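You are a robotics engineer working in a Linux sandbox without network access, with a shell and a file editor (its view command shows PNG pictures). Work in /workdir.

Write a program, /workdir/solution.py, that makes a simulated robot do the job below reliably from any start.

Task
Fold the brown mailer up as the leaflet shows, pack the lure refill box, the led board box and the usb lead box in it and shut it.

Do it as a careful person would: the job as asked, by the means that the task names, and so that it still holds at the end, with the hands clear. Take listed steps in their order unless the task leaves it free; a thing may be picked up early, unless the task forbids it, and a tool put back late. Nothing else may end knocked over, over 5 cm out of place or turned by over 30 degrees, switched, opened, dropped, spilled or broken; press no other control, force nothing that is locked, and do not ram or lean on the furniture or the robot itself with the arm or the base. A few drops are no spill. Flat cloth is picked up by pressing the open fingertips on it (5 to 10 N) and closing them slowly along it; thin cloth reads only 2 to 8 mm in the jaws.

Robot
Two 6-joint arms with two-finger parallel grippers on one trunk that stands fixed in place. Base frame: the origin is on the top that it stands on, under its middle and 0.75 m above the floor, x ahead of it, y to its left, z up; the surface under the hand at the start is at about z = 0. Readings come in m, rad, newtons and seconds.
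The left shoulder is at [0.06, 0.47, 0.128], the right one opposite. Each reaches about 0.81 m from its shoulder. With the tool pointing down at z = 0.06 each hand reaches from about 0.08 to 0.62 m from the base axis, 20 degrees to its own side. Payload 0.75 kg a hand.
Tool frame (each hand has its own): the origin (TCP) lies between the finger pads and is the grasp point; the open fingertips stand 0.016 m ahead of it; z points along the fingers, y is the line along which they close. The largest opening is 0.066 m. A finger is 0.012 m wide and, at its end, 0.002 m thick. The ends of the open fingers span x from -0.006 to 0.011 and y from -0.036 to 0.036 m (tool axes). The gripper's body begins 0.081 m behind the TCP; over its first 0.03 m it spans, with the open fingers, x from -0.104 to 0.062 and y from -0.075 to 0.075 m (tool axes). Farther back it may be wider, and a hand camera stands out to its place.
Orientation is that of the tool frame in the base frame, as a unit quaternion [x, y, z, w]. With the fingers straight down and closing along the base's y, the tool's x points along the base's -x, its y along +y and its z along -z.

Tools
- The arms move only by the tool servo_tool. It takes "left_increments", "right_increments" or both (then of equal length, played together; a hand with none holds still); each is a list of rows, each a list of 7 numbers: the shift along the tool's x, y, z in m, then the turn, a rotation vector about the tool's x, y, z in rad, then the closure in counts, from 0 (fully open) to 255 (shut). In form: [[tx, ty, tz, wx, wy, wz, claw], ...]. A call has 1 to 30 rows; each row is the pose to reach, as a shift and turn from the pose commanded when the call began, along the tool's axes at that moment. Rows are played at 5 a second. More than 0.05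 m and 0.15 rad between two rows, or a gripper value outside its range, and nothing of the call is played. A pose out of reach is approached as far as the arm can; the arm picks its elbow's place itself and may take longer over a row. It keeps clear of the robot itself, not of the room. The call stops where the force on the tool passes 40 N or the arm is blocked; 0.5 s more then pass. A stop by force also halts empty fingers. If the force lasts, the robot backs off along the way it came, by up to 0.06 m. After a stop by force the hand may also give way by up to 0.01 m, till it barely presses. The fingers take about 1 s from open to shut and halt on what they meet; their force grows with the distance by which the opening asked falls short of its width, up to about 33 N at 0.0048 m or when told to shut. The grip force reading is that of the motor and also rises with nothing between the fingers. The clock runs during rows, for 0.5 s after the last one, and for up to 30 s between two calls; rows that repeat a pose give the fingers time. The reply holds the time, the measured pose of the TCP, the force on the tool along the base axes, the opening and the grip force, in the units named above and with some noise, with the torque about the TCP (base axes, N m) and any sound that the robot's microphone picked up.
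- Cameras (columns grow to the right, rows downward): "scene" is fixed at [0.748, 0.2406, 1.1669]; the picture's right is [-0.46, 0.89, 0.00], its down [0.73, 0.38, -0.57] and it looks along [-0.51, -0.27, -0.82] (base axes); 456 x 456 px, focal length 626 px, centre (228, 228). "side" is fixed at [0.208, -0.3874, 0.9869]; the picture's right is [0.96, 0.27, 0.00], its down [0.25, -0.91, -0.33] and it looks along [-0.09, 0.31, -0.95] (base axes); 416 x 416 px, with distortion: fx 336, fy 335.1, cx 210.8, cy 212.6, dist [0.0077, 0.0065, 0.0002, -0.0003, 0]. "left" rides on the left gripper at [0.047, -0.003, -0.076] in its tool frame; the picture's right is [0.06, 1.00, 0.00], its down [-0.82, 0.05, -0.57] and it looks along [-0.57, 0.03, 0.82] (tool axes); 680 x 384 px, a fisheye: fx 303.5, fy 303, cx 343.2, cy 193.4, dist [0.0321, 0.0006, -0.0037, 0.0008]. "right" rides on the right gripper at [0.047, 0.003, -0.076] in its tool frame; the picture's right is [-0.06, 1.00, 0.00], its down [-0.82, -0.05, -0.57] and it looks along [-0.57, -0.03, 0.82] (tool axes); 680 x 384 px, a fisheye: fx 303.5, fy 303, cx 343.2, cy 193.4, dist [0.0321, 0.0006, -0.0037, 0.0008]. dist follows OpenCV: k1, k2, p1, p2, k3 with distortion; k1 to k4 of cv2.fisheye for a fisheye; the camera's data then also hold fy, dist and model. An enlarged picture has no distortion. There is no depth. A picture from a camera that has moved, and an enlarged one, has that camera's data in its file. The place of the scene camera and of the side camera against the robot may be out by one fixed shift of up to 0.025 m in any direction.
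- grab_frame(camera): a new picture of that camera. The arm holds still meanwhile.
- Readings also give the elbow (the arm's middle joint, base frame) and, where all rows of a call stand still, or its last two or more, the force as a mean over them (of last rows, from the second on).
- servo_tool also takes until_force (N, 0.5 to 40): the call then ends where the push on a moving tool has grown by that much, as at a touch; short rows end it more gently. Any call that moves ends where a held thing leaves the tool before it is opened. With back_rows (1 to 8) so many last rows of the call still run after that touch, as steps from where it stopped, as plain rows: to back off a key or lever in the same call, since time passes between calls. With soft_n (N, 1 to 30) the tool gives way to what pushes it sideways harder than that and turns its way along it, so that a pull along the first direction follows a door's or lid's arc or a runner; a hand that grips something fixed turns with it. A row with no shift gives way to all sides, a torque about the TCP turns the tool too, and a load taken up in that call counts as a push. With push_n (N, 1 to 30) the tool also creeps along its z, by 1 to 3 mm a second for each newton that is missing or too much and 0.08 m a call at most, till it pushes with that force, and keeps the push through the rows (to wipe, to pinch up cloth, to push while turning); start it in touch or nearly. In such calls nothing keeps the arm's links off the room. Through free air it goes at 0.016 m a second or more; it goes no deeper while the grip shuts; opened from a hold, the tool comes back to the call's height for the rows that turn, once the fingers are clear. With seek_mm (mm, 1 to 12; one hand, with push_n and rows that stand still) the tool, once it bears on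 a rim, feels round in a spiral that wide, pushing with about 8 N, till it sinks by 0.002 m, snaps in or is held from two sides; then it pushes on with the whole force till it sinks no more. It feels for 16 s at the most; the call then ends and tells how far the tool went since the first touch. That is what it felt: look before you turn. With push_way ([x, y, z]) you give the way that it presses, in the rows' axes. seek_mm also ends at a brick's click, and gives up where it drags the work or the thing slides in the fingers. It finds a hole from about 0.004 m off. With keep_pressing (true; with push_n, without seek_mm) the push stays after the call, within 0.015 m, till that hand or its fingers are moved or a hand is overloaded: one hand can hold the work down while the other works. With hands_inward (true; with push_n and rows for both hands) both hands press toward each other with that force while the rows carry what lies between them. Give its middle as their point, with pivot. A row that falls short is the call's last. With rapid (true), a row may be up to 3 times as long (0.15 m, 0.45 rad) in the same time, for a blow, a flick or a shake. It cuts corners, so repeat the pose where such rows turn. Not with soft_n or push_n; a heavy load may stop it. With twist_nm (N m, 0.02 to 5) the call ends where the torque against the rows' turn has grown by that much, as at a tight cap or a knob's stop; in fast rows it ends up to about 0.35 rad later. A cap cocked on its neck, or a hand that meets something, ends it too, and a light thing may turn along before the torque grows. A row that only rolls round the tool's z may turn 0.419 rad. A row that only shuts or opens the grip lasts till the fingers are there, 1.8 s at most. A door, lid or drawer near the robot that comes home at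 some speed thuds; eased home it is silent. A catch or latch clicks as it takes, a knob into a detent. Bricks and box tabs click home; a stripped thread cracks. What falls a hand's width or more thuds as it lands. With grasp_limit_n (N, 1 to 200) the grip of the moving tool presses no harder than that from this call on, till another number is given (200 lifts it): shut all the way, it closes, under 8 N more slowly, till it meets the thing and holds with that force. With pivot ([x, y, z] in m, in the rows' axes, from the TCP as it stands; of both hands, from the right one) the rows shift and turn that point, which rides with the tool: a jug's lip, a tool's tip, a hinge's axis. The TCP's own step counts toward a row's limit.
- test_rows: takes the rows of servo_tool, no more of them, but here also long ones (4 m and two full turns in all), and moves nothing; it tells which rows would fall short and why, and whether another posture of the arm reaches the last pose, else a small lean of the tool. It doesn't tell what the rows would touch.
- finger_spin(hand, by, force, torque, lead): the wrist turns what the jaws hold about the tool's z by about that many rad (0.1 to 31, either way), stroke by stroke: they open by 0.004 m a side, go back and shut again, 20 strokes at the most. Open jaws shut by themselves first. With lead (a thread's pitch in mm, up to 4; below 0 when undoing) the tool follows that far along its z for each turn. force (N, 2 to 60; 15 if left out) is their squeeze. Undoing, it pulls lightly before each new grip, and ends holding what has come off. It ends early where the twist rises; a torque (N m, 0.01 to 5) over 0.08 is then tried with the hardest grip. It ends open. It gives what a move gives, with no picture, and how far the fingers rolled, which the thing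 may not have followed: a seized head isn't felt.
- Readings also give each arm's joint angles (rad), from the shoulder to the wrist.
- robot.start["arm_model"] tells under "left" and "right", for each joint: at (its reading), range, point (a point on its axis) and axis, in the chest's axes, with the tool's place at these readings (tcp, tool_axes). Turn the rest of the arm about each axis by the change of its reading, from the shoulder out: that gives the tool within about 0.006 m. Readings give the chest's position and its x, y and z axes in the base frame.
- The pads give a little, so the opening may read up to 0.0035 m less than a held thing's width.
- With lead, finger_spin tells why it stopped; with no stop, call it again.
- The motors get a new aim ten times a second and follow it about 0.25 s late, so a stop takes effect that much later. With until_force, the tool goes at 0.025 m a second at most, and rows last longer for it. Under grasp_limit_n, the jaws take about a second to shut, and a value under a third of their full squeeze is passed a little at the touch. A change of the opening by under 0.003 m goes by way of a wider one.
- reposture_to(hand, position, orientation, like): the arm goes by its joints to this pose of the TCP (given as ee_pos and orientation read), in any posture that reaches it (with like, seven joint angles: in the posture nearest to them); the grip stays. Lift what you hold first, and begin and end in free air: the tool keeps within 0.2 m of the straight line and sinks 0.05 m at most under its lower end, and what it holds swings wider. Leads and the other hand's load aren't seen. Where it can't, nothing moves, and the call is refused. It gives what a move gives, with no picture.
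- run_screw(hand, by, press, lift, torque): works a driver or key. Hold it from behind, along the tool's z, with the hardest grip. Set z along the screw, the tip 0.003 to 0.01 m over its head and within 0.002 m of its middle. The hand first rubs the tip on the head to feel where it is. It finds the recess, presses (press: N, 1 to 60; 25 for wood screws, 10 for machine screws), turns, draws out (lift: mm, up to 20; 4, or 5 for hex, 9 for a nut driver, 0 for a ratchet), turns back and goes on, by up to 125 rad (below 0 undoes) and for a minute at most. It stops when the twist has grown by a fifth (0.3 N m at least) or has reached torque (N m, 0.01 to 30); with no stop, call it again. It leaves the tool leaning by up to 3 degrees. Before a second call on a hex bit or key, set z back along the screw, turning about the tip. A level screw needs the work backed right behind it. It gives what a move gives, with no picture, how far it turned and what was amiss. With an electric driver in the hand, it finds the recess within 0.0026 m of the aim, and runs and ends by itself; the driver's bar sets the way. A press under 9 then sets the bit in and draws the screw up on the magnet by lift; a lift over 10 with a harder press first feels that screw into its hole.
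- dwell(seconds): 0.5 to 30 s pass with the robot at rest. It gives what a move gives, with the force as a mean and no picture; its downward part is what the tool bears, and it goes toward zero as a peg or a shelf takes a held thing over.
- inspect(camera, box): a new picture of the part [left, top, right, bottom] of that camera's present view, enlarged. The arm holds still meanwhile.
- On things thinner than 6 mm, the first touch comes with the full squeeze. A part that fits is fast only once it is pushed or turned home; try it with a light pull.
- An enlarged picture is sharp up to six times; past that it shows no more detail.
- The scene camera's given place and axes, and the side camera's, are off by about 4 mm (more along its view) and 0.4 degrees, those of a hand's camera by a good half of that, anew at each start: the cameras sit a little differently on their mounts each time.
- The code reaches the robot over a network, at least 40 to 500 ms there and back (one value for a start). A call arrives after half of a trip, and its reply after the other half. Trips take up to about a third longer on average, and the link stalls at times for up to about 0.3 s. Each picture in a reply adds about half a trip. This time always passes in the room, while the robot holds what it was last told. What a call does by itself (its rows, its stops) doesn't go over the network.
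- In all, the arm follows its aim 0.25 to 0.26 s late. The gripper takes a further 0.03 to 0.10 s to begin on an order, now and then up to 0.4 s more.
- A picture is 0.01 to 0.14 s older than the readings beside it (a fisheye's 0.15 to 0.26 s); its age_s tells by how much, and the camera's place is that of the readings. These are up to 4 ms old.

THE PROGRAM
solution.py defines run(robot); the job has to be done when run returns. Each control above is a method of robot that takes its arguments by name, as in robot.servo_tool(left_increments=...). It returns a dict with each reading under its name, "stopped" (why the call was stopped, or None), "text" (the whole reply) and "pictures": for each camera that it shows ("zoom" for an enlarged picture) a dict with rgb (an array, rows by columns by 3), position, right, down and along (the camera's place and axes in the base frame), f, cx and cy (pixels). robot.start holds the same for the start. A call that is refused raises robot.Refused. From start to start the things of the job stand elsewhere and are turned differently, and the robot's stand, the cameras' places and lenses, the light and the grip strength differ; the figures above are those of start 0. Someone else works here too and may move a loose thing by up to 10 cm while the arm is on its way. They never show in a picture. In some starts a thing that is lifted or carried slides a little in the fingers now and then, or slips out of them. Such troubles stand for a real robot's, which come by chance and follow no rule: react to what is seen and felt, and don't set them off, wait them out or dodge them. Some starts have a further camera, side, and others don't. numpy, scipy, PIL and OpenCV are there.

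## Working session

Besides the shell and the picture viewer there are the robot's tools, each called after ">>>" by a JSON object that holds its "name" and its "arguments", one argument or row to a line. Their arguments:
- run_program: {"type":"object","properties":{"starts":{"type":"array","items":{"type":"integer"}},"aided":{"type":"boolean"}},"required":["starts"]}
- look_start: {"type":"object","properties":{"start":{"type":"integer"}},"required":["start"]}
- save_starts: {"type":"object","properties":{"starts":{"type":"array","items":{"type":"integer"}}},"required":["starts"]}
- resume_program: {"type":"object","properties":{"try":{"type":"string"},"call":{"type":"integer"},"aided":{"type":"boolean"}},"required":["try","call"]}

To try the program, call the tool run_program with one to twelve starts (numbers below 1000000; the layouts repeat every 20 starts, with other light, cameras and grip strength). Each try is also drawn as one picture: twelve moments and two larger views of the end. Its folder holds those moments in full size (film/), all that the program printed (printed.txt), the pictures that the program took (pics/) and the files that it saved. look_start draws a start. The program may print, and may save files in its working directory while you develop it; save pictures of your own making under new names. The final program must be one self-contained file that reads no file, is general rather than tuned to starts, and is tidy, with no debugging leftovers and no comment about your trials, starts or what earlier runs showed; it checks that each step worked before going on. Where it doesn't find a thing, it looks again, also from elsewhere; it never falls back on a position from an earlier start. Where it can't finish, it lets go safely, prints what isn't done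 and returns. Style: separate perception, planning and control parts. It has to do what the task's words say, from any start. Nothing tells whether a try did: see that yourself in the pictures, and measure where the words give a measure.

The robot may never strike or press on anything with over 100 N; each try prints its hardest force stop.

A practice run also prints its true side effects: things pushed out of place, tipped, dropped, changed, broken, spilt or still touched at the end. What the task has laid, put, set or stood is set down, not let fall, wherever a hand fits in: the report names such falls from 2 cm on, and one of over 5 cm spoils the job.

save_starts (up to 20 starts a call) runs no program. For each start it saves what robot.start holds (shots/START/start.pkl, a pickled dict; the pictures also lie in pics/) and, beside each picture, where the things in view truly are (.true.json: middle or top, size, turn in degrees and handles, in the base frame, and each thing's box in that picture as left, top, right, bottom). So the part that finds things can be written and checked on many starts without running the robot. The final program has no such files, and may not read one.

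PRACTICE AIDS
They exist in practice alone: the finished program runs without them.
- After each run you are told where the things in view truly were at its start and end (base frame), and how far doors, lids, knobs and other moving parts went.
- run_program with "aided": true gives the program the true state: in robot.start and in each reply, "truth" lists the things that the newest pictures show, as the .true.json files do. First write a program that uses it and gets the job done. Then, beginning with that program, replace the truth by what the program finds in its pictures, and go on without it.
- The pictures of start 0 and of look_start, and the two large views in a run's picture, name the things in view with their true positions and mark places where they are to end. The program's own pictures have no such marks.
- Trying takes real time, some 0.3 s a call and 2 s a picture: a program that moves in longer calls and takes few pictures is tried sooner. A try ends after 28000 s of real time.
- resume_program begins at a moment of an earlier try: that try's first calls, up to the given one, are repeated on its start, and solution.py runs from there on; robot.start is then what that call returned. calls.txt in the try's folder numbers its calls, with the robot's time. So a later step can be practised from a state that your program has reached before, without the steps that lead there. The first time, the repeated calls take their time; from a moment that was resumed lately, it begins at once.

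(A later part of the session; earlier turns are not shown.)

```bash
cd /workdir; cat src/e_tslides.py src/e_umoves.py src/f_control.py
```

```text
class Slides:
    """All places to which the mailer can be slid, on a grid through where it stands.

    It is led by its front wall; while that is too low to be pinched, it is dragged by a fingertip and cannot be turned.
    """

    STRIDE, TURNS, REGRIP = 20.0, 36, 400.0

    def __init__(self, shape, place, chains, room):
        self.chains, self.room = chains, room
        xs, ys = (np.arange(low, high, self.STRIDE) + (at - low) % self.STRIDE
                  for at, low, high in zip(place[:2, 3], (0, -330), (480, 330)))
        x, y, yaw = np.meshgrid(xs, ys, heading(place) + np.arange(self.TURNS) * 2 * np.pi / self.TURNS, indexing="ij")
        self.places = stack_poses(spin(2, yaw), np.stack([x, y, 0 * x], -1)).reshape(-1, 4, 4)
        start = np.abs(self.places - place).sum((1, 2)).argmin()
        gaps = room.card_gap(self.places, card_points(shape.frames))
        support = room.support(self.places, PANELS["floor"].outline)
        free = np.flatnonzero((gaps >= min(gaps[start] - 3, 12)) & (support >= min(support[start] - 3, 0)))
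        self.dragged = shape.degrees("front") < 44
        if self.dragged:
            self.strokes = presses(shape, (-40, 40), [20], 9, [0], range(0, 360, 120))
        else:
            self.strokes = pinches(shape, "front", (-40, 40), [], (-30, 0, 30))
        self.grips = list(itertools.product(chains, filter(self.strokes.sound, range(len(self.strokes.ways)))))
        nodes = np.full((len(self.grips) + 1, x.size), -1)
        nodes[-1, free] = 0
        for layer, (side, index) in zip(nodes, self.grips):
            q = chains[side].joints(self.places[free] @ self.strokes.tools[index, [0, 2], None])
            able = np.flatnonzero(joint_room(q).min(0) > 0.04)
            layer[free[able[room.arm_gap(chains[side], q[1, able], 30.0, coarse=True) > 10]]] = 0
        self.layers, self.cells = np.nonzero(nodes == 0)
        nodes[self.layers, self.cells] = np.arange(len(self.cells))
        self.resting = nodes[-1]
        graph = self.graph(nodes.reshape(-1, *x.shape), 1 + 2 * ramp(gaps, 35, 10))
        self.lengths, self.before = csgraph.dijkstra(graph, directed=False, indices=self.resting[start], return_predecessors=True)

    def graph(self, nodes, tightness):
        """Edges between neighbouring places under one grip, and from each grip to the mailer at rest."""
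        held, edges = nodes[:-1], []
        steps = list(itertools.product((-1, 0, 1), (-1, 0, 1), [0] if self.dragged else (-1, 0, 1)))
        for step in steps[len(steps) // 2 + 1:]:
            padded = np.pad(held, ((0, 0), (1, 1), (1, 1), (0, 0)), constant_values=-1)
            edges.append((np.roll(padded, step, (1, 2, 3))[:, 1:-1, 1:-1], self.STRIDE * np.linalg.norm(step)))
        costs = vec(*(self.REGRIP / 2 + 100 * self.strokes.costs[index] for _, index in self.grips))[:, None, None, None]
        edges.append((np.broadcast_to(nodes[-1], held.shape), costs))
        a, b, weights = [], [], []
        for neighbours, cost in edges:
            linked = (held >= 0) & (neighbours >= 0)
            a.append(held[linked])
            b.append(neighbours[linked])
            weights.append(np.broadcast_to(cost, held.shape)[linked] * tightness[self.cells[a[-1]]])
        return sparse.csr_matrix((np.concatenate(weights), (np.concatenate(a), np.concatenate(b))), (len(self.cells),) * 2)

    def toward(self, step, limit):
        """The first grip and its row of places on the way to where the step costs less than the limit, or None."""
        cells = np.flatnonzero(self.resting >= 0)
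        cells = cells[np.isfinite(self.lengths[self.resting[cells]]) & (self.lengths[self.resting[cells]] > 0)]
        cells = cells[step.room_left(self.room, self.places[cells]) > 12]
        cells = np.random.default_rng(0).permutation(cells)[:3000]
        if not len(cells):
            return None
        efforts = self.lengths[self.resting[cells]] / 900
        hopes = step.promise(self.chains, self.places[cells]) + efforts
        found = []
        for _ in range(40):
            i = hopes.argmin()
            if not np.isfinite(hopes[i]) or len(found) == 4:
                break
            place = self.places[cells[i]]
            plan = step.choose(self.chains, self.room, place, margin=6)
            if plan and plan.cost < limit:
                found.append((plan.cost + efforts[i], cells[i]))
            apart = np.linalg.norm((self.places[cells] - place)[:, :2] @ np.diag([140, 0, 0, 1.0]), axis=(1, 2))
            hopes = np.where(apart < 40, np.inf, hopes + 0.5 * ramp(apart, 130, 40) * (plan is None))
        if not found:
            return None
        way = [self.resting[min(found)[1]]]
        while self.before[way[-1]] >= 0:
            way.append(self.before[way[-1]])
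        way = list(itertools.takewhile(lambda node: self.layers[node] < len(self.grips), way[-2::-1]))
        (side, index), places = self.grips[self.layers[way[0]]], self.places[self.cells[way]]
        return Choice(0, side, self.strokes, index, self.chains[side].joints(places[0] @ self.strokes.tools[index])), places


# ---- What is to be done next, by the leaflet's order ----

EARS = [(ear, s) for ear in ("back ear", "front ear") for s in SIDES]
WINGS = [("wing", s) for s in SIDES]
Move = namedtuple("Move", "name crease step")


def side_holds(shape, push):
    """Holds on the flat side walls, far enough back to keep the floor from tipping over its front edge."""
    return presses(shape, (-158, -145, -115, 115, 145, 158), (0, 24, 46), push, (0, 24, 36, 48))


def front_holds(shape, places, rocked=None, lead=True):
    """Holds by the front wall, which is led upright. The mailer may first be rocked to let a finger in under it."""
    course = [("rock", rocked, NO_FORCE), ("down", shape.but({"tipped": 0}), NO_FORCE)] if rocked else []
    return pinches(shape, "front", places, course + [("down", shape.but({"front": 90}), -8 * Z)] * lead, range(-48, 49, 12))


def lifting_front(shape, tries):
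    """The fingers keep off the front wall's notch."""
    start = shape.degrees("front")
    lean, grip = (45, 25) if start > 32 else (52, (10.5, 9, 12.5)[tries % 3] if start < 6 else 16)
    return Step(scissors(shape, "front", (-62, -30, 30, 62), lean, grip))


def overfolding_front(shape, tries):
    return Step(cracks(shape, "front", (-45, 0, 45), min(146 + 4 * tries, 154)))


def lifting_lid(shape, tries, s):
    """Raise back wall and lid together by a wing's far corner, where the back wall's crease is the first to give."""
    spots, level = {0: (72, s * 90)}, shape.but({"tipped": 0})
    if shape.degrees("back") >= 15 and not shape.folds.get("tipped"):
        return Step(pushes(shape, "back", 96, ["lid", *WINGS], spots, (46, 52), 5), side_holds(shape, 16))
    lifted = level.but({"back": max(shape.degrees("back") + 8, 24)})
    holds = then_press_floor(front_holds(shape, (-60, -30, 30, 60), level.rocked(s, 12), lead=False), level, 16)
    return Step(pushes(level, "back", 96, ["lid", *WINGS], spots, (46, 52), 5, lifted), holds)


def overfolding_back(shape, tries, s):
    """The fingers take the lid by a wing and then move to its root, so that its own crease holds."""
    spots = {65: (72, s * 95), 115: (22, s * 62)}
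    return Step(pushes(shape, "back", min(147 + 2 * tries, 151), ["lid", *WINGS], spots, (38, 48, 58, 68), 10), side_holds(shape, 16))


def folding_ear(shape, tries, name):
    """Push an ear well in; the side wall does the rest as it rises. A back ear has to be reached round the lid's wing."""
    ear, s = name
    if ear == "front ear":
        strokes = pushes(shape, name, min(135 + 8 * tries, 155), [name], {0: (38, s * (BACK_Y + 24))}, (12, 26, 40, 54))
    else:
        strokes = pushes(shape, name, min(128 + 6 * tries, 137), [name], {0: (44, -s * (BACK_Y + 39))}, (36, 43, 50, 58))
    return Step(strokes, presses(shape, -s * vec(0, 60, 120), (-25, 25), 16))


def rolling(shape, tries, s):
    inner, places = ("inner", s), s * vec(30, 45, 60)
    if shape.at(inner, PANELS[inner].length, 0)[2] > 32:
        return Step(rolls(shape, s), front_holds(shape, places))
    lifted = shape.but({("outer", s): 14, ("top", s): 6, inner: 6})
    return Step(rolls(shape, s, lifted), front_holds(shape, places, shape.rocked(s, 11 if is_rolled(shape, -s) else 8.5)))


def folding_wing(shape, tries, s):
    return Step(clasps(shape, s, min(160 + 5 * tries, 170)), front_holds(shape, (-60, -46, 46, 60)))


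def folding_tuck(shape, tries):
    """The flap is folded only so far that it springs back against the front wall, which keeps the lid shut."""
    angle = 90 + 10 * tries
    course = [("fold", led, NO_FORCE) for led in shape.toward({"tuck": angle}, 7)[1:]]
    course += [("back", led, NO_FORCE) for led in shape.but({"tuck": angle}).toward({"tuck": settled(angle)}, 4)[1:]]
    holds = presses(shape, (-89, 89), (0, 18), 14, (36, 48, 60), level=WALL + CARD)
    return Step(pinches(shape, "tuck", (-40, 0, 40), course, range(-60, 61, 15)), holds)


def closing(shape, tries):
    return Step(closes(shape, min(5 * tries, 10)), backstops(shape) if lid_angle(shape) < TUCKED else None)


def packing(shape, parcel, level, place, chains, room):
    """The most comfortable way to lift the box at this place, that place (which may be turned about), and the step to stow it."""
    trial = stows(shape, parcel, level, GRASPS)
    strokes = picks(parcel, GRASPS[[trial.sound(i) for i in range(len(GRASPS))]])
    options = [(pick, turned) for turned in (place, place @ planar(0, 0, np.pi))
               for chain in chains.values() for pick in Step.playable(strokes, chain, turned)]
    for pick, turned in sorted(options, key=lambda option: option[0].cost):
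        chain = chains[pick.side]
        if room.arm_gap(chain, chain.joints(pose(p=35 * Z) @ turned @ strokes.tools[pick.index]), OPEN).min() > 0:
            return pick, turned, Stowing(stows(shape, parcel, level, strokes.ways[[pick.index]]), pick.side, place)
    raise Trouble(f"the {parcel.name} is out of reach")


def bend(shape, s):
    return shape.degrees(("top", s)) + shape.degrees(("inner", s))


def is_rolled(shape, s):
    return shape.degrees(("outer", s)) > 80 and bend(shape, s) > 165


class Agenda:
    """Tells which moves are due for a shape. A crease that has been tried is let off with a little less each time."""

    def __init__(self):
        self.tries = Counter()

    def short(self, shape, crease, name, degrees, leeway=1.5):
        return shape.degrees(crease) < degrees - leeway * self.tries[name, crease]

    def move(self, name, crease, step, *more):
        return Move((name, crease), crease, lambda shape: step(shape, self.tries[name, crease], *more))

    def walls(self, shape):
        """The moves of which one is due for the four walls to stand; none when they do."""
        short, move = functools.partial(self.short, shape), self.move
        if all(shape.degrees(ear) < 45 for ear in EARS):
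            if shape.degrees("back") < 3 and short("front", "lift", 58):
                return [move("lift", "front", lifting_front)]
            if shape.degrees("back") < 3 and short("front", "overfold", 84, 8):
                return [move("overfold", "front", overfolding_front)]
            if short("back", "lift", 32) or shape.folds.get("tipped"):
                return [move("lift", "back", lifting_lid, s) for s in SIDES]
            if short("back", "overfold", 84, 6):
                return [move("overfold", "back", overfolding_back, s) for s in SIDES]
        open_sides = [s for s in SIDES if not is_rolled(shape, s)]
        loose = [ear for ear in EARS if ear[1] in open_sides and short(ear, "fold", 62)]
        if loose:
            return [move("fold", ear, folding_ear, ear) for ear in loose if ear[0] == "back ear" or ("back ear", ear[1]) not in loose]
        return [move("roll", ("inner", s), rolling, s) for s in open_sides]

    def lid(self, shape):
        """The moves of which one is due for the lid to be shut with wings and flap inside; none when it is."""
        if lid_angle(shape) >= 86:
            return []
        if lid_angle(shape) < 35:
            loose = [wing for wing in WINGS if self.short(shape, wing, "fold", 88)]
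            if loose:
                return [self.move("fold", wing, folding_wing, wing[1]) for wing in loose]
            if self.short(shape, "tuck", "fold", 30):
                return [self.move("fold", "tuck", folding_tuck)]
        return [self.move("close", "lid", closing)]


# ======================================================================================
# Control
# ======================================================================================

class Slipped(Trouble):
    """What a hand carried has left it."""


Row = namedtuple("Row", "q opening force squeeze", defaults=(NO_FORCE, 0.0))


class Servo:
    """One soft arm: turns wanted joint angles into commands that allow for sag, friction and a push."""

    FRICTION = vec(4, 14, 8.5, 4, 4.5, 4.5) * 1e-3
    STIFFNESS = vec(100, 265, 227, 30, 37, 20) * 1e3
    SAG = vec(0, 42, 28, 40, 30, 0) * 1e-6

    def __init__(self, side, reading):
        self.side, self.chain = side, Chain(side)
        self.read(reading)
        self.command = pose(np.diag([-1.0, 1, -1]), self.read_pose[:3, 3])
        self.bias, self.slack, self.friction = np.zeros(6), np.zeros(6), self.FRICTION.copy()
        self.aim, self.grip, self.push, self.squeeze = self.read_q, OPEN, NO_FORCE, 0.0
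        self.asked, self.loaded = OPEN, False

    def read(self, reading):
        side = self.side
        self.read_pose = pose(Rotation.from_quat(reading[side + "_orientation"]).as_matrix(),
                              1000 * np.array(reading[side + "_ee_pos"]))
        self.read_q = self.joints_for(self.read_pose)
        self.opening = 1000 * reading[side + "_opening"]
        self.force = np.array(reading.get(side + "_mean force", reading[side + "_force"]))

    def joints_for(self, read_pose):
        return solve_joints(inverse(self.chain.nominal) @ read_pose)

    @property
    def q(self):
        return self.read_q + self.chain.zeros

    @property
    def tool(self):
        return self.chain.tool(self.q)

    @property
    def wanted(self):
        """The true joint angles that the last row asked for."""
        return self.aim + self.chain.zeros

    @property
    def row(self):
        return Row(self.wanted, self.grip, self.push, self.squeeze)

    def halt(self):
        """Take note that the robot has dropped the command and stands where it is."""
        self.command, self.aim, self.push = self.read_pose, self.read_q, NO_FORCE
        self.take_up_slack()

    def droop(self, q, force=NO_FORCE):
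        """How far the command must lead the joints to carry the hand, and how far to push with this force."""
        T, elbow, wrist, hinges = links(q)
        origins = np.array([0 * elbow, 0 * elbow, elbow, wrist, wrist, wrist])
        weight = np.cross(hinges, apply(T, -120 * Z) - origins)[:, 2]
        return self.SAG * weight + self.bias, np.cross(hinges, apply(T, TIP * Z) - origins) @ force / self.STIFFNESS

    def commands(self, rows):
        """The rows with the pose to command for each; rows are repeated where one step would be too long.

        A joint's friction opposes its motion or, while it stands, any change of the push.
        """
        out, before, pushed, last = [], self.aim if self.push.any() else self.read_q, self.push, self.command
        for row in rows:
            q = row.q - self.chain.zeros
            sag, strain = self.droop(q, row.force)
            self.slack = np.clip(self.slack + (q - before + 0.4 * self.droop(q, row.force - pushed)[1]) / 0.0015, -1, 1)
            T = self.chain.nominal @ links(q + sag + strain + self.friction * self.slack)[0]
            step = difference(last, T)
            count = int(max(np.linalg.norm(step[:3]) / 47, np.linalg.norm(step[3:]) / 0.143)) + 1
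            out += [(row, nudged(last, step * (i + 1) / count)) for i in range(count)]
            before, pushed, last = q, row.force, T
        return out

    def closure(self, row):
        """The gripper's count for a row. Small changes are left out, as the jaws would open to make them."""
        asked = 0 if self.loaded else float(np.clip(row.opening - row.squeeze, 0, OPEN))
        if abs(asked - self.asked) > 3.5 or asked in (0, OPEN):
            self.asked = asked
        return 255 * (1 - self.asked / OPEN)

    def lead(self):
        return wrap(self.joints_for(self.command) - self.read_q) - self.droop(self.read_q)[0]

    def learn(self, q_before):
        """After a move through free air, bring sag and friction nearer to what the joints did."""
        miss = (self.lead() - self.friction * self.slack) * (np.abs(self.slack) > 0.99)
        miss = np.clip(miss, -0.01, 0.01) * (np.abs(self.read_q - q_before) > 0.002)
        self.bias += 0.35 * miss
        self.friction = np.clip(self.friction + 0.2 * miss * self.slack, 0.5 * self.FRICTION, 1.6 * self.FRICTION)
        self.take_up_slack()

    def take_up_slack(self):
        self.slack = np.clip(self.lead() / self.friction, -1, 1)


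class Driver:
    """Plays paths on the robot and keeps its latest readings."""

    def __init__(self, robot):
        self.robot = robot
        self.arms = {side: Servo(side, robot.start) for side in SHOULDERS}
        self.heard = ""

    def note(self, reply):
        for arm in self.arms.values():
            arm.read(reply)
        return reply

    def play(self, side, rows, free=False, **options):
        """Play the rows; tells whether the arm got through all of them."""
        arm = self.arms[side]
        commands = arm.commands(rows)
        for part in np.array_split(np.arange(len(commands)), -(-len(commands) // 30)):
            (chunk, poses), q_before = zip(*(commands[i] for i in part)), arm.read_q
            steps = [inverse(arm.command) @ T for T in poses]
            increments = [[*(T[:3, 3] / 1000).tolist(), *rotvec(T).tolist(), arm.closure(row)] for T, row in zip(steps, chunk)]
            reply = self.note(self.robot.servo_tool(**{side + "_increments": increments}, **options))
            self.heard += reply["text"]
            arm.command, arm.aim = poses[-1], chunk[-1].q - arm.chain.zeros
            arm.grip, arm.push, arm.squeeze = chunk[-1][1:]
            other_row, parted = self.arms[OTHER[side]].row, re.search(r"row (\d+).*left the tool", reply["text"])
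            if cut_short := reply["stopped"] or "out of reach" in reply["text"]:
                for halted in self.arms.values() if reply["stopped"] else [arm]:
                    halted.halt()
            if arm.loaded and (parted or arm.opening < 25):
                arm.loaded = False
                raise Slipped(f"a box has slipped out of the {side} hand")
            if parted:
                # Card that merely shifts between the fingers ends a call too.
                rest = [row for row, _ in commands[part[0] + int(parted[1]):]]
                if other_row.force.any():
                    self.play(OTHER[side], [other_row])
                return not rest or self.play(side, rest, **options)
            if cut_short:
                return False
        if free:
            arm.learn(q_before)
        return True

    def swing(self, side, waypoints, opening, squeeze=0.0):
        """Move through free air, straight in joint space from waypoint to waypoint."""
        arm = self.arms[side]
        path = joint_path([arm.wanted, *waypoints], 40, 0.13)
        rows = [Row(q, now, NO_FORCE, squeeze) for q, now in zip(path, openings_along(path, arm.grip, opening))]
        return self.play(side, rows[1:], free=True)

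    def follow(self, side, keys, stride=12.0, hold=0, **options):
        """Move the tool in straight lines through the keys."""
        arm = self.arms[side]
        keys = dense([Key(arm.chain.tool(arm.wanted), arm.grip, arm.push, arm.squeeze), *keys], stride, 0.1)[1:]
        rows = [Row(arm.chain.joints(key.tool), *key[1:]) for key in keys]
        return self.play(side, rows + rows[-1:] * hold, **options)
```

```bash
cd /workdir; cat src/g_bench.py src/h_job.py
```

```text
RAISED = vec(0, -0.6, 1.6, 0, 2.05, 0)
CREDIBLE, SPOTTED = 0.7, 0.5


class Bench:
    """Moves the arms about safely and looks at things; holds what is known of the scene.

    mailer is the mailer as it should be now, and seen as it was last measured; level is how high it is filled.
    """

    def __init__(self, robot):
        self.robot, self.driver = robot, Driver(robot)
        self.arms = self.driver.arms
        self.calibration, self.room, self.mailer, self.seen = Calibration(), None, None, None
        self.firsts = {name: View(picture, name, self.arms[name].read_q if name in SHOULDERS else None)
                       for name, picture in robot.start["pictures"].items()}
        self.fixed = [name for name in self.firsts if name not in SHOULDERS]
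        self.first_hands = [arm.tool[:3, 3] for arm in self.arms.values()]
        self.level = CARD
        self.rng = np.random.default_rng(1)

    @property
    def chains(self):
        return {side: arm.chain for side, arm in self.arms.items()}

    @property
    def shape(self):
        return Shape(self.mailer.folds)

    @property
    def card(self):
        return card_points(self.mailer.frames())

    # ---- Travelling ----

    def surroundings(self, side, other_at=None):
        other = self.arms[OTHER[side]]
        q, opening = other_at or (other.q, other.opening)
        return Surroundings(self.arms[side].chain, self.room, self.card, Body(other.chain, q[None], opening))

    def routes(self, goals, order, clearance):
        """Waypoints for the arms if they go to their goals (posture and opening) in this order, or None."""
        ways = {}
        for side in order:
            arm, (goal, opening) = self.arms[side], goals[side]
            around = self.surroundings(side, goals[OTHER[side]] if ways else None)
            ways[side] = around.route(arm.wanted, goal, (arm.grip, opening), clearance + 22 * arm.loaded)
            if ways[side] is None:
                return None
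        return ways

    def travel(self, goals, clearances=(25, 8)):
        """Bring one arm or both to their goals; tells whether there was a way."""
        options = itertools.product(clearances, itertools.permutations(goals))
        ways = next(filter(None, (self.routes(goals, order, clearance) for clearance, order in options)), None)
        for side, waypoints in (ways or {}).items():
            if not self.driver.swing(side, waypoints, goals[side][1]):
                self.back_off(side)
                return False
        return ways is not None

    def back_off(self, side, opening=None):
        """Draw a hand back along its fingers and a little up."""
        arm = self.arms[side]
        tool, opening = arm.tool, arm.opening if opening is None else opening
        drawn = nudged(tool, vec(*(10 * Z - 45 * tool[:3, 2]), 0, 0, 0))
        self.driver.follow(side, [Key(tool, opening), Key(drawn if joint_room(arm.chain.joints(drawn)) > -0.1 else tool, opening)])

    def parked(self, side):
        """The arm drawn up high, out of the scene camera's way and with its own camera toward the mailer."""
        chain, middle = self.arms[side].chain, self.mailer.place[:3, 3]
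        way, swerves = middle - SHOULDERS[side], vec(0, -0.5, 0.5, -1, 1)
        q = RAISED + np.outer(np.clip(np.arctan2(way[1], way[0]) + swerves, -2.1, 2.1), np.eye(6)[0])
        way = middle - chain.tool(q)[:, :3, 3]
        q[:, 5] = wrap(q[:, 0] - np.arctan2(way[:, 1], way[:, 0]))
        eye = self.calibration.camera(self.firsts["scene"])[:3, 3]
        balls = np.concatenate([chain.spheres(q), (chain.tool(q) @ vec((0, 0, -40, 1), (0, 0, -120, 1)).T)[:, :3].swapaxes(1, 2)], 1) - eye
        misses = np.linalg.norm(np.cross(balls[:, :, None], unit(self.card[::25] - eye)), axis=-1)
        return q[np.argmin(np.mean(misses.min(1) < 75, 1) + 0.06 * np.abs(swerves))]

    def is_parked(self, side):
        arm = self.arms[side]
        return np.abs(arm.wanted - self.parked(side)).max() < 0.3 and arm.grip == OPEN

    def park(self, *sides):
        for _ in range(3):
            goals = {side: (self.parked(side), OPEN) for side in sides if not self.is_parked(side)}
            if not goals or self.travel(goals):
                return
            for side in goals:
                self.back_off(side)
        raise Trouble("an arm finds no way out")

    # ---- Looking ----

    def pixels(self, source, points):
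        """Where the points would now lie in a camera's whole picture, and that picture's size."""
        whole = self.firsts[source]
        camera = whole.pose
        if source in SHOULDERS:
            camera = self.arms[source].tool @ inverse(Chain(source).tool(whole.read_q)) @ whole.read_pose
        return whole.project(points, camera), vec(*whole.size)

    def shoot(self, source, points=None):
        """A view from a camera; enlarged round the points, if any are given and they leave room for that."""
        pixels, size = self.pixels(source, np.zeros((1, 3)) if points is None else points)
        low, high = pixels.min(0), pixels.max(0)
        half = max(0.56 * (high - low).max(), 40)
        if points is None or half > 0.55 * size.min():
            picture = self.robot.grab_frame(camera=source)["pictures"][source]
        else:
            half = min(half, size.min() / 2)
            middle = np.clip((low + high) / 2, half, size - half)
            box = [int(v) for v in (*(middle - half), *(middle + half))]
            picture = self.robot.inspect(camera=source, box=box)["pictures"]["zoom"]
        view = View(picture, source, self.arms[source].read_q if source in SHOULDERS else None)
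        view.pose = self.calibration.camera(view)
        view.hide_robot([(arm.chain, arm.q, arm.opening, arm.loaded) for arm in self.arms.values()], source)
        return view

    def glance(self, sources, *creases):
        """Measure the mailer with these cameras as the arms stand; tells whether it and the creases were made out."""
        sight = measure([self.shoot(source, self.card) for source in sources], self.mailer, self.seen)
        if sight.share < CREDIBLE or sight.doubtful(creases):
            return False
        self.mailer = self.seen = sight.mailer
        return True

    def make_out(self, views):
        """The best fit to the views: of the mailer as expected, tipped the other way, moved far, or near the best so far."""
        def better(guess, before):
            return max(sight, measure(views, guess, before), key=lambda sight: sight.share)

        sight = measure(views, self.mailer, self.seen)
        if sight.share < 0.85 and 0 < self.mailer.folds["back"] < rad(60):
            sight = better(self.mailer.folded({"tipped": not self.mailer.folds.get("tipped")}), self.seen)
        if sight.share < 0.6:
            found = relocate(views, self.mailer)
            sight = better(found, self.seen.moved(found.place))
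        return better(sight.mailer, sight.mailer) if sight.share < 0.85 else sight

    def observe(self, *creases):
        """Measure the mailer with the arms out of the way, and from elsewhere till the creases are certain."""
        self.park(*SHOULDERS)
        views = [self.shoot(source, self.card) for source in ("scene", *SHOULDERS)]
        for attempt in range(5):
            sight = self.make_out(views)
            if sight.share >= CREDIBLE:
                self.mailer = sight.mailer
                if not sight.doubtful(creases) or attempt >= 2:
                    self.seen = self.mailer
                    return
            points = self.card[CARD_PANELS == NAMES.index((sight.doubtful(creases) or ["floor"])[0])]
            views.append(self.peer(points, [view.pose[:3, 3] for view in views], self.card))
        raise Trouble("the mailer cannot be made out")

    def peer(self, points, eyes, framed):
        """A hand camera's view of the points, from a free place that shows them and is far from the eyes used so far."""
        options = []
        for side, chain in self.chains.items():
            q = viewpoints(chain, points.mean(0), (260, 380), (0, 60), 300, self.rng)[:25]
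            for posture in q[self.surroundings(side).gaps(q, OPEN) > 50] if len(q) else ():
                eye = apply(chain.tool(posture), CAMERA_AT)
                shown = np.mean(first_hit(self.mailer.frames(), eye, points)[1] > 0.98)
                options.append((shown * min(cdist([eye], eyes).min(), 250), side, posture))
        for _, side, posture in sorted(options, key=lambda option: -option[0])[:4]:
            if self.travel({side: (posture, OPEN)}, (25,)):
                view = self.shoot(side, framed)
                self.park(side)
                return view
        raise Trouble("no hand can get a better look")

    def is_inside(self, places):
        return box_gap(apply(inverse(self.mailer.place), places[..., :3, 3])[..., :2], vec(OUTER_X, BACK_Y)) < 0

    def support(self, places):
        """The height of what a small box would stand on at these places."""
        on_board = box_gap(apply(inverse(self.room.board), places[..., :3, 3])[..., :2], BOARD_SIZE[:2] / 2) < 0
        return np.where(self.is_inside(places), self.level, BOARD_SIZE[2] * on_board)

    def locate(self, parcel, near):
        """The place of a small box; the search widens round a pose, with ever more views."""
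        region = near[:3, 3] * vec(1, 1, 0) + rim_spots(vec(130, 130), 0, 20, 3)
        views = [self.shoot(source, region) for source in self.fixed]
        for attempt, reach in enumerate((130, 200, 200, 300, 300)):
            if attempt == 1:
                self.park(*SHOULDERS)
                views = [self.shoot(source) for source in self.firsts]
            elif attempt:
                views.append(self.peer(region, [view.pose[:3, 3] for view in views], None))
            found = find_parcel(views, parcel, near, reach, self.support)
            if found.score > SPOTTED:
                return found.place
        raise Trouble(f"the {parcel.name} is not to be found")

    # ---- Getting to know the scene ----

    def survey(self):
        """Draw the arms up, find blank, board and leaflet, and calibrate arms and cameras against the blank."""
        for side, arm in self.arms.items():
            self.driver.swing(side, [np.append(arm.q[0], RAISED[1:])], OPEN)
        for _ in range(3):
            views = [self.shoot(source) for source in self.fixed]
            self.mailer = self.seen = Mailer(self.search(views, find_blank, "the mailer's blank"))
            for side in SHOULDERS:
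                self.driver.swing(side, [self.parked(side)], OPEN)
                views.append(self.shoot(side))
            self.furnish(views)
            if self.calibrate():
                for view in views:
                    view.pose = self.calibration.camera(view)
                return self.furnish(views)
        raise Trouble("the cameras cannot be calibrated against the blank")

    def search(self, views, finder, what):
        """The place of a thing; while the views don't show it, the raised hands look round and add more."""
        for waist, side in [*itertools.product((0, 0.9, -0.9, 1.9, -1.9), SHOULDERS), (None, None)]:
            found = finder(views)
            if found.score > (0.6 if side else 0.4):
                return found.place
            if side:
                inward = -np.sign(SHOULDERS[side][1])
                self.driver.swing(side, [np.append(np.clip(inward + waist, -2.15, 2.15), RAISED[1:])], OPEN)
                views.append(self.shoot(side))
        raise Trouble(f"{what} is not to be found")

    def furnish(self, views):
        board = self.search(views, functools.partial(find_board, blank=self.mailer), "the board")
        leaflet = self.search(views, functools.partial(find_leaflet, blank=self.mailer), "the leaflet")
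        self.room = Room(self.mailer.place, board, leaflet, self.first_hands)

    def calibrate(self):
        """Look at the flat blank from many postures; tells whether all went well and the blank lay still."""
        def use(view):
            self.calibration.sight(view, self.mailer)
            self.mailer = self.seen = self.calibration.solve(self.mailer)
            for name, arm in self.arms.items():
                arm.chain = Chain(name, self.calibration.errors[name])

        self.calibration = Calibration()
        for source in self.fixed:
            use(self.shoot(source, self.card))
        for side, arm in self.arms.items():
            visited = []
            while self.calibration.count(side) < 7 and len(visited) < self.calibration.count(side) + 5:
                visited.append(self.fresh_viewpoint(side, visited))
                if self.travel({side: (visited[-1], OPEN)}, (25,)):
                    use(self.shoot(side))
            self.park(side)
        before = self.mailer
        return min(map(self.calibration.count, SHOULDERS)) == 7 and self.glance(self.fixed) and before.offset(self.mailer) < 5

    def fresh_viewpoint(self, side, visited):
        """A free posture that shows the blank and differs most from the visited ones."""
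        chain, around = self.arms[side].chain, self.surroundings(side)
        targets = apply(self.mailer.place, self.rng.uniform((-70, -20, 0), (70, 110, 0), (3000, 3)))
        farthest = 300 if visited else 380
        q = viewpoints(chain, targets, (farthest - 110, farthest), (0, 55), len(targets), self.rng)
        scale = vec(3, 2, 2, 1.5, 1.5, 0.7)
        novelty = cdist(q * scale, np.array(visited) * scale).min(1) if visited else -np.abs(q - self.parked(side)).sum(1)
        for candidate in q[np.argsort(-np.minimum(novelty, 2.2) - 0.2 * self.rng.random(len(q)))]:
            if around.gaps(candidate[None], OPEN)[0] > 55:
                return candidate
        raise Trouble(f"the {side} hand cannot get a look at the blank")


# ======================================================================================
# The job
# ======================================================================================

COMFORTABLE = 2.0


class Job(Bench):
    """Plans each move, plays it, and looks whether it worked."""

    def __init__(self, robot):
        super().__init__(robot)
        self.agenda = Agenda()

    def prepare(self, moves):
        """One of the moves and a plan for it; where all are awkward or impossible, the mailer is slid first."""
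        for slid in range(6):
            best, steps = None, []
            for move in moves:
                steps.append(move.step(self.shape))
                plan = steps[-1].choose(self.chains, self.room, self.mailer.place)
                if plan and plan.cost < COMFORTABLE + 0.5 * slid:
                    return move, plan
                if plan and (best is None or plan.cost < best[1].cost):
                    best = move, plan
            if slid == 5:
                break
            slides = Slides(self.shape, self.mailer.place, self.chains, self.room)
            way = next(filter(None, (slides.toward(step, best[1].cost - 0.4 if best else np.inf) for step in steps)), None)
            if way is None:
                break
            self.slide(*way)
        if best is None:
            raise Trouble(f"the arms cannot get at the mailer to {' '.join(map(str, moves[0].name))}")
        return best

    def hover(self, *choices):
        """Bring the hands to where their strokes begin and look; tells whether the mailer is still as planned for."""
        planned = self.mailer
        goals = {choice.side: (choice.joints[0], choice.strokes.openings[0]) for choice in choices}
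        self.park(*(SHOULDERS.keys() - goals.keys()))
        if not self.travel(goals, (25,)):
            self.park(*goals)
            if not self.travel(goals):
                self.observe()
                return False
        eyes = [OTHER[side] if self.arms[side].loaded else side for side in goals]
        if not self.glance(eyes) and not self.glance([*eyes, *self.fixed]):
            self.observe()
            if planned.offset(self.mailer) > 12 or not self.travel(goals):
                return False
        return planned.offset(self.mailer) < 12

    def play(self, choice, *legs, stride=9.0, **options):
        keys = choice.keys(self.mailer.place, *legs)
        return not keys or self.driver.follow(choice.side, keys, stride, **options)

    def take(self, choice):
        """From hovering to the first touch and the grip; a pinch has to feel the card."""
        arm = self.arms[choice.side]
        return (self.play(choice, "hover", "near", hold=1) and self.play(choice, "set")
                and self.play(choice, "grip", hold=1, grasp_limit_n=choice.strokes.grip[0])
                and (arm.grip != CARD or 0.3 < arm.opening < 8))

    def let_go(self, choice):
        self.play(choice, "back", "open", "leave")

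    def slide(self, grip, places):
        """Take hold of the mailer and slide it through the places."""
        if not self.hover(grip):
            return
        arm = self.arms[grip.side]
        if self.take(grip):
            keys = [grip.keys(pose(p=Z) @ place, "grip")[0] for place in places]
            self.driver.follow(grip.side, keys, 16)
            reached = places[np.argmin([np.abs(difference(key.tool, arm.tool)) @ vec(1, 1, 1, 100, 100, 100) for key in keys])]
            self.mailer = self.mailer.moved(reached)
            self.seen = self.seen.moved(blend(reached, places[0], 0.4 * arm.push.any()))
        self.let_go(grip)
        self.check([grip.side], "front")

    def check(self, sides, crease):
        if not self.glance([*sides, "scene"], crease):
            self.observe(crease)

    def stroke(self, work, hold):
        """Play a stroke, with the other hand holding the mailer if need be; tells whether nothing stopped it."""
        strokes = work.strokes
        if hold and not self.take(hold):
            return False
        taken = (not hold or self.play(hold, "rock", stride=6, hold=2)) and self.take(work)
        held = not hold or self.play(hold, "down", stride=6) and self.play(hold, "shift", stride=12)
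        if not (taken and held and self.play(work, "fold", hold=2, grasp_limit_n=strokes.grip[1])):
            return False
        if work.keys(self.mailer.place, "finish"):
            self.let_go(hold)
            self.mailer, hold = Mailer(self.mailer.place, strokes.shape_after("fold").folds), self.park(hold.side)
            if not self.play(work, "finish", stride=6, hold=4):
                return False
        if strokes.wait:
            self.robot.dwell(seconds=strokes.wait)
        self.let_go(work)
        if hold:
            self.let_go(hold)
        return True

    def carry_out(self, moves):
        """Make one of the moves and measure what came of it; gives the move."""
        for _ in range(4):
            move, (_, work, hold) = self.prepare(moves)
            choices = [work] if hold is None else [hold, work]
            if not self.hover(*choices):
                continue
            if not self.stroke(work, hold):
                for choice in choices[::-1]:
                    self.back_off(choice.side, max(self.arms[choice.side].opening, choice.strokes.openings[-1]))
            self.mailer = Mailer(self.mailer.place, work.strokes.shape_after("leave").folds)
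            self.check([choice.side for choice in choices], move.crease)
            return move
        raise Trouble("the hands cannot get to the mailer")

    def work_off(self, due):
        """Make moves till none is due."""
        while moves := due(self.shape):
            if self.agenda.tries[moves[0].name] >= 9:
                raise Trouble(f"it does not work to {' '.join(map(str, moves[0].name))}")
            self.agenda.tries[self.carry_out(moves).name] += 1

    # ---- Packing ----

    def fetch(self, parcel, pick, planned):
        """Look at the box once more from above and lift it; gives where it stood, or None if it is not in the hand."""
        side, arm = pick.side, self.arms[pick.side]
        self.park(OTHER[side])
        if not self.travel({side: (pick.joints[0], OPEN)}):
            return None
        found = find_parcel([self.shoot(side)], parcel, planned, 24, self.support)
        place = min((found.place, found.place @ planar(0, 0, np.pi)), key=lambda place: np.abs(place - planned).sum())
        if found.score < SPOTTED or joint_room(arm.chain.joints(pick.keys(place, "set")[0].tool)) < -0.05:
            return None
        self.driver.follow(side, pick.keys(place, "hover", "near"), hold=1)
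        if self.driver.follow(side, pick.keys(place, "set"), 8, hold=1):
            self.driver.follow(side, pick.keys(place, "grip"), hold=3, grasp_limit_n=pick.strokes.grip[0])
            arm.loaded = abs(arm.opening + 1.5 - parcel.size[0]) < 8
        if not arm.loaded:
            self.back_off(side, OPEN)
            return None
        self.driver.follow(side, pick.keys(place, "leave"))
        return place

    def set_down(self, side, down, opened):
        self.driver.follow(side, down, 8, hold=1)
        self.arms[side].loaded = False
        self.driver.follow(side, opened, 14)

    def put_back(self, pick, place):
        if self.travel({pick.side: (pick.joints[0], OPEN)}):
            self.set_down(pick.side, pick.keys(place, "grip"), pick.keys(place, "set") + pick.keys(place, "hover"))

    def stow(self, step):
        """Carry the box that is in the hand to the mailer and set it down in it; tells whether that could be done."""
        for _ in range(3):
            plan = step.choose(self.chains, self.room, self.mailer.place)
            if plan and self.hover(plan.work):
                put, place = plan.work, self.mailer.place
                self.set_down(put.side, put.keys(place, "hover", "near", "set"), put.keys(place, "open", "leave"))
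                return True
        return False

    def pack(self, parcel):
        """Put a box into the mailer, on top of those that are there."""
        near = self.room.board
        for _ in range(6):
            near = self.locate(parcel, near)
            if self.is_inside(near):
                return
            pick, near, step = packing(self.shape, parcel, self.level, near, self.chains, self.room)
            self.prepare([Move(("pack", parcel.name), None, lambda shape: step)])
            try:
                place = self.fetch(parcel, pick, near)
                if place is not None:
                    if self.stow(step):
                        self.level += parcel.size[2]
                        return
                    self.put_back(pick, place)
            except Slipped:
                near = self.arms[pick.side].tool
                self.back_off(pick.side, OPEN)
        raise Trouble(f"the {parcel.name} cannot be packed")
```

```bash
cd /workdir; cat exp.py harness.py solution.py lg; sed -n 1,80p mock.py
```

```text
from harness import *
def notes(c): w=c.strokes.ways; return c.side[0].upper()+':'+','.join(f'{n[:3]}={w[n][c.index]:g}' for n in w.dtype.names)
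def _gs(v):
    d=dict(v.__dict__); d['rgb']=d['rgb'].astype(np.uint8)
    for k in('light','brown','green'): d.pop(k,None)
    return d
def _ss(v,d):
    v.__dict__.update(d); v.rgb=v.rgb.astype(np.float32); s=cv2.GaussianBlur(v.rgb,(0,0),0.8)+8
    v.light=np.log(s.mean(2)); v.brown=np.log(s[...,0]/s[...,2]); v.green=np.log(s[...,1]/np.sqrt(s[...,0]*s[...,2]))
View.__getstate__=_gs; View.__setstate__=_ss
def _gr(r): d=dict(r.__dict__); d.pop('fields',None); return d
Room.__getstate__=_gr
_measure=dev.measure; LAST={}
def spy_measure(V,m,s0):
    s=_measure(V,m,s0); LAST.update(V=V,m=m,s0=s0,s=s); return s
dev.measure=spy_measure
def believed(m): return ' '.join(f'{short(tname(c))}={np.degrees(a):.0f}' for c,a in m.folds.items() if a and c!='tipped')+' TIPPED'*bool(m.folds.get('tipped'))
class Dev(Job):
    loud={'fold','finish','grip','rock','down'}; snaps=False
    def report(b,tag,m0,creases=()):
        tr=b.robot.truth; n=b.robot.n; s=LAST['s']
        pickle.dump((LAST['V'],LAST['m'],LAST['s0'],s.mailer,dict(tr)),open(f'o{n}.pkl','wb'))
        bad=[f"{short(tname(c))}={np.degrees(s.mailer.folds[c]):.0f}/{tr[tname(c)]['now']:.0f}" for c in CREASES if tr.get(tname(c),{}).get('n',0)>n-len(LAST['V']) and abs(np.degrees(s.mailer.folds[c])-tr[tname(c)]['now'])>4]
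        log(f'  [{n}] {tag} sh{s.share:.2f} mv',xyt(inverse(m0.place)@s.mailer.place),*(['BAD',*bad] if bad else []),*[f'{short(tname(c))}~{d:.0f}' for c,d in s.doubts.items() if d>12 or c in creases])
    def observe(b,*names):
        m=b.mailer
        try: Job.observe(b,*names)
        finally: b.report('seen',m,names)
    def glance(b,src,*names):
        m=b.mailer; s=Job.glance(b,src,*names); b.report('glance'+'' if s else 'NO',m,names); return s
    def prepare(b,moves):
        t=time.process_time(); mv,p=Job.prepare(b,moves)
        log(' plan',mv.name,round(p.cost,2),*[notes(c) for c in p[1:] if c],f'{time.process_time()-t:.0f}s'); return mv,p
    def slide(b,grip,places):
        log(' slide',notes(grip),xyt(places[0]),'->',xyt(places[-1]),len(places)); Job.slide(b,grip,places)
    def travel(b,goals,*a):
        r=Job.travel(b,goals,*a)
        if not r: log('  no travel',list(goals),a)
        return r
    def play(b,c,*legs,**o):
        n=b.robot.n; r=Job.play(b,c,*legs,**o)
        if b.robot.n==n: return r
        if not r or set(legs)&b.loud: show(b,c.side,'+'.join(legs)+('' if r else ' STOPPED'))
        if {'fold','finish'}&set(legs) and b.snaps: b.snap()
        return r
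    def snap(b,cam='scene'):
        v=b.shoot(cam,apply(b.mailer.place,[(x,y,z) for x in(-150,150) for y in(-80,80) for z in (0,120)])); cv2.imwrite(f'f{b.robot.n}.png',v.rgb[:,:,::-1].astype(np.uint8)); log('    snap',b.robot.n,b.robot.angles())
    def carry_out(b,moves):
        mv=Job.carry_out(b,moves); b.done=getattr(b,'done',[])+[mv.name]; mark(b,believed(b.mailer))
        if b.done.count(mv.name)>=b.patience.get(mv.name,b.patience.get(mv.name[0],4)): b.stuck=mv.name
        return mv
    patience={('lift','front'):6,'roll':2}; stuck=None
    def work_off(b,due):
        def d(shape):
            m=due(shape)
            if m and m[0].name==b.stuck: raise Trouble('dev: stuck')
            return m
        return Job.work_off(b,d)
    def search(b,views,finder,what):
        def f(V):
            t=time.process_time(); r=finder(V); log('  find',what,len(V),round(r.score,2),xyt(r.place),f'{time.process_time()-t:.0f}s'); return r
        return Job.search(b,views,f,what)
    def tp(b,parcel):
        t=b.robot.truth.get(parcel.name); return t and (vec(*t['centre'])*1000).round(1).tolist()+[round(t['yaw']),'age',b.robot.n-t['n']]
    def locate(b,parcel,near):
        n=b.robot.n; r=Job.locate(b,parcel,near); log('  locate',parcel.name,xyt(r),r[2,3].round(1),'calls',b.robot.n-n,'true',b.tp(parcel)); return r
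    def fetch(b,parcel,pick,planned):
        r=Job.fetch(b,parcel,pick,planned); log(f'  [{b.robot.n}] fetch',notes(pick),None if r is None else xyt(r),'op',round(b.arms[pick.side].opening,1),'true',b.tp(parcel)); return r
    def set_down(b,side,down,opened):
        b.driver.follow(side, down, 8, hold=1); show(b,side,'down'); b.snap()
        b.arms[side].loaded = False
        b.driver.follow(side, opened, 14); b.snap()
    def key(b): return '/workdir/my/cal/%s.pkl'%'_'.join(f'{v:.0f}' for v in b.firsts['scene'].read_pose[:3,3])
    def store(b): pickle.dump((b.calibration,b.room,b.mailer,{s:(a.bias,a.friction) for s,a in b.arms.items()}),open(b.key(),'wb'))
    def survey(b):
        if not os.path.exists(b.key()): Job.survey(b); return b.store()
        for side,arm in b.arms.items(): b.driver.swing(side,[np.append(arm.q[0],RAISED[1:])],OPEN)
        b.calibration,b.room,b.mailer,S=pickle.load(open(b.key(),'rb')); b.seen=b.mailer
        for s,a in b.arms.items(): a.chain=Chain(s,b.calibration.errors[s]); a.bias,a.friction=S[s]
    def calibrate(b):
        r=Job.calibrate(b); log('  calibrated',r,xyt(b.mailer.place),[b.calibration.count(s) for s in b.calibration.errors]); return r
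def resume(robot,run,n): return begin(robot,run,n,Dev)
def guarded(f):
    def run(robot):
        try: f(robot)
        except Exception: log(traceback.format_exc()[-1200:])
    return run
"""dev harness: from harness import *; b=begin(robot[,run,n]); mark(b,name)"""
import os
os.environ.setdefault('OMP_NUM_THREADS','1')
from dev import *
import dev,builtins,time,traceback
def log(*a):
    with open('out.txt','a') as f: builtins.print(*a,file=f)
dev.print=log
def short(n): return ''.join(w[0] for w in n.split()).upper()
def self_heard(r): return {k:v for k,v in r.items() if 'sound' in k or 'hear' in k or 'micro' in k}
class Spy:
    def __init__(s,robot,n=0):
        s.robot=robot; s.start=robot.start; s.Refused=robot.Refused; s.n=n; s.truth={}; s.see(robot.start); s.t=robot.start.get('time',0); s.verbose=True
    def see(s,r):
        for t in s.truth.values(): t['old']=True
        for t in r.get('truth',[]): s.truth[t['name'].replace('brown mailer ','')]=dict(t,n=s.n)
    def __getattr__(s,name):
        def f(**k):
            s.n+=1; r=s.last=getattr(s.robot,name)(**k); s.see(r); s.t=r.get('time',s.t)
            if name in('servo_tool','dwell'):
                ex=[l for l in r['text'].split('\n') if not l.startswith(('time','left_','right_','chest','left joints','right joints','stops so far'))]
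                if self_heard(r): log('   HEARD',s.n,self_heard(r))
                if ex: log('   TEXT',s.n,[e[:170] for e in ex])
            return r
        return f
    def angles(s):
        if 'brown mailer' not in s.truth: return ''
        m=s.truth['brown mailer']
        return '| '+' '.join(f"{short(n)}={t['now']:.0f}{'?' if t.get('n',0)<s.n-3 else ''}" for n,t in sorted(s.truth.items()) if 'now' in t and abs(t['now'])>1.5)+f" | {[round(1000*c) for c in m['centre']]} {m['yaw']:.0f} t{m['tilt']}"
def mark(b,name):
    r=b.robot; b.robot=b.driver.robot=None
    os.makedirs('st',exist_ok=True); pickle.dump((b,r.truth),open(f'st/{r.n}.pkl','wb')); b.robot=b.driver.robot=r
    log(f'== {name} call {r.n} t={r.t:.0f} cpu={time.process_time():.0f}',r.angles())
def begin(robot,run=None,n=0,cls=None):
    r=Spy(robot,n)
    if run is None: return (cls or Bench)(r)
    b,tr=pickle.load(open(glob.glob(f'/workdir/runs/{run}*/st/{n}.pkl')[0],'rb')); r.truth={**tr,**r.truth}
    b.robot=b.driver.robot=r
    if cls: b.__class__=cls
    return b
def keep(b,v,name,m=None,k=1):
    cv2.imwrite(name+'.png',overlay(v,m,k) if m else v.rgb[:,:,::-1].astype(np.uint8)); pickle.dump((v,b.mailer,dict(b.robot.truth)),open(name+'.pkl','wb'))
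def snap(b,name,cam='scene',at=(0,20,40),r=190):
    v=b.shoot(cam,apply(b.mailer.place,at),r); keep(b,v,name); return v
def show(b,side,tag='',finger=0):
    a=b.arms[side]; M=b.mailer.place; T=a.tool
    log(f'[{b.robot.n}] {tag} {side[0]} tip',apply(inverse(M)@T,(0,finger*a.opening/2,TIP)).round(1),'err',(M[:3,:3].T@(T[:3,3]-a.chain.tool(a.wanted)[:3,3])).round(1),'F',(M[:3,:3].T@a.force).round(0),'op',round(a.opening,1))
def plan(b,strokes,holds=None):
    t=time.process_time(); strokes=list(strokes); holds=list(holds) if holds else None
    r=choose(strokes,holds,b.chains,b.room,b.mailer.place)
    if r is None: log('NO PLAN',[len(reachable(strokes,c,b.mailer.place)) for c in b.chains.values()],sum(bool(s.sound) for s in strokes)); raise Trouble('no plan')
    for c in r:
        if c: log('  plan',c.side,round(c.cost,2),c.stroke.notes,round(time.process_time()-t,1))
    return r
def stepwise(b,c,cuts,tag='',finger=0,stride=10.):
    keys=c.stroke.placed(b.mailer.place); b.travel(c.side,c.joints[0],keys[0].opening); i=1
    for j in list(cuts)+[len(keys)]:
        ok=b.driver.follow(c.side,keys[i:j],stride); show(b,c.side,f'{tag}{j-1}',finger); i=j
        if not ok: return False
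    return True
LONG={'front':'front wall','back':'back wall','lid':'lid','tuck':'tuck flap','front ear':'front ear','back ear':'back ear','wing':'lid wing','outer':'outer wall','top':'wall top','inner':'inner wall'}
def tname(n): return LONG[n] if isinstance(n,str) else ('left ','right ')[n[1]>0]+LONG[n[0]]
def true_folds(b):
    for c in b.fixed: b.robot.grab_frame(camera=c)
    b.mailer=b.mailer.folded({n:rad(b.robot.truth[tname(n)]['now']) for n in CREASES if tname(n) in b.robot.truth}); log('  truth',b.robot.angles())
import sys; sys.path.insert(0,'/workdir')
from exp import *
@guarded
def run(robot):
    b=begin(robot,cls=Dev); b.snaps=True; b.survey(); mark(b,'cal')
    b.patience={**b.patience,('lift','front'):8,('lift','back'):3}
    b.work_off(b.agenda.walls)
    for p in PARCELS: b.pack(p); mark(b,p.name)
    b.work_off(b.agenda.lid)
#!/bin/bash
# lg RUN START [from-pattern]
grep -v "^  File\|^    [a-z~^]* *[~^]\|^    [a-rt-z]\|^    self\|^Traceback" runs/$1_start$2/out.txt | sed -n "/${3:-.}/,\$p" | cut -c1-${W:-170}
"""offline: plan the whole job on ideal kinematics.  python3 mock.py 0 1 2"""
from exp import *
import exp,harness,sys
exp.log=harness.log=dev.print=log=builtins.print
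ROOMS={**pickle.load(open('my/rooms0.pkl','rb')),**pickle.load(open('my/rooms1.pkl','rb'))}
class FakeDriver(Driver):
    def __init__(s,robot):
        Driver.__init__(s,robot); s.t=0
    def play(s,side,rows,free=False,**o):
        a=s.arms[side]; c=a.commands(rows); s.t+=.2*len(c)+.8; a.command=c[-1][1]
        if joint_room(np.array([r.q for r in rows])).min()<-.15: log('   OUT OF RANGE',side)
        a.aim=a.read_q=rows[-1].q; a.grip,a.push,a.squeeze=rows[-1][1:]; a.opening=a.grip; return True
class R:
    n=0
    def __init__(s,k): s.start=pickle.load(open(f'shots/{k}/start.pkl','rb'))
    def dwell(s,seconds): pass
class Mock(Job):
    def __init__(b,k):
        Job.__init__(b,R(k)); b.driver=FakeDriver(b.robot); b.arms=b.driver.arms; T=truth_of(k); b.T=T
        b.mailer=b.seen=Mailer(tpose(T['brown mailer'])); b.room=Room(b.mailer.place,tpose(T['spares board']) if 'spares board' in T else ROOMS[k][0],ROOMS[k][1],b.first_hands); b.slid=0; b.costs=[]
        for s in SHOULDERS: b.driver.swing(s,[b.parked(s)],OPEN)
    def glance(b,*a): b.seen=b.mailer; b.driver.t+=1; return True
    def observe(b,*a): b.park(*SHOULDERS); b.seen=b.mailer
    def locate(b,p,near):
        if p.name in b.T: return pose(p=12*Z)@tpose(b.T[p.name])@planar(0,0,np.pi/2)
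        return pose(p=12*Z)@b.room.board@planar(0,88*(PARCELS.index(p)-1),np.pi/2)
    def shoot(b,*a): return None
    def prepare(b,moves):
        t=time.process_time(); mv,p=Job.prepare(b,moves); b.costs.append(round(p.cost,1))
        if V: log(' plan',mv.name,round(p.cost,2),*[notes(c) for c in p[1:] if c],f'{time.process_time()-t:.0f}s t={b.driver.t:.0f}')
        return mv,p
    def slide(b,grip,places):
        b.slid+=1
        if V: log(' slide',notes(grip),xyt(places[0]),'->',xyt(places[-1]),len(places))
        Job.slide(b,grip,places)
    def travel(b,goals,*a):
        t=time.process_time(); r=Job.travel(b,goals,*a)
        if not r and V: log('  no travel',list(goals),a,round(time.process_time()-t))
        return r
V=os.environ.get('V')
def fake_finder(): dev.find_parcel=lambda views,parcel,near,*a: Found(1,near)
def save(b,f):
    r=b.robot; b.robot=b.driver.robot=None; fs=b.firsts; b.firsts=None; pickle.dump(b.__dict__,open(f,'wb')); b.robot=b.driver.robot=r; b.firsts=fs
def load(k,tag):
    b=Mock(k); r,fs=b.robot,b.firsts; b.__dict__.update(pickle.load(open(f'my/m{k}{tag}.pkl','rb'))); b.robot=b.driver.robot=r; b.firsts=fs; return b
if __name__=='__main__':
  import mock
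  for k in map(int,sys.argv[1:]):
    b=mock.Mock(k); t=time.process_time(); r='ok'
    fake_finder()
    try:
        b.work_off(b.agenda.walls); save(b,f'my/m{k}w.pkl'); b.costs.append(f'|{b.slid}|')
        for p in PARCELS: b.pack(p)
        b.costs.append(f'|{b.slid}|'); b.work_off(b.agenda.lid)
    except Trouble as e: r='TROUBLE '+str(e)+' | '+believed(b.mailer)
    save(b,f'my/m{k}.pkl')
    log(k,r,xyt(b.mailer.place),'slides',b.slid,f'sim {b.driver.t:.0f} cpu {time.process_time()-t:.0f}',*b.costs,flush=True)
```

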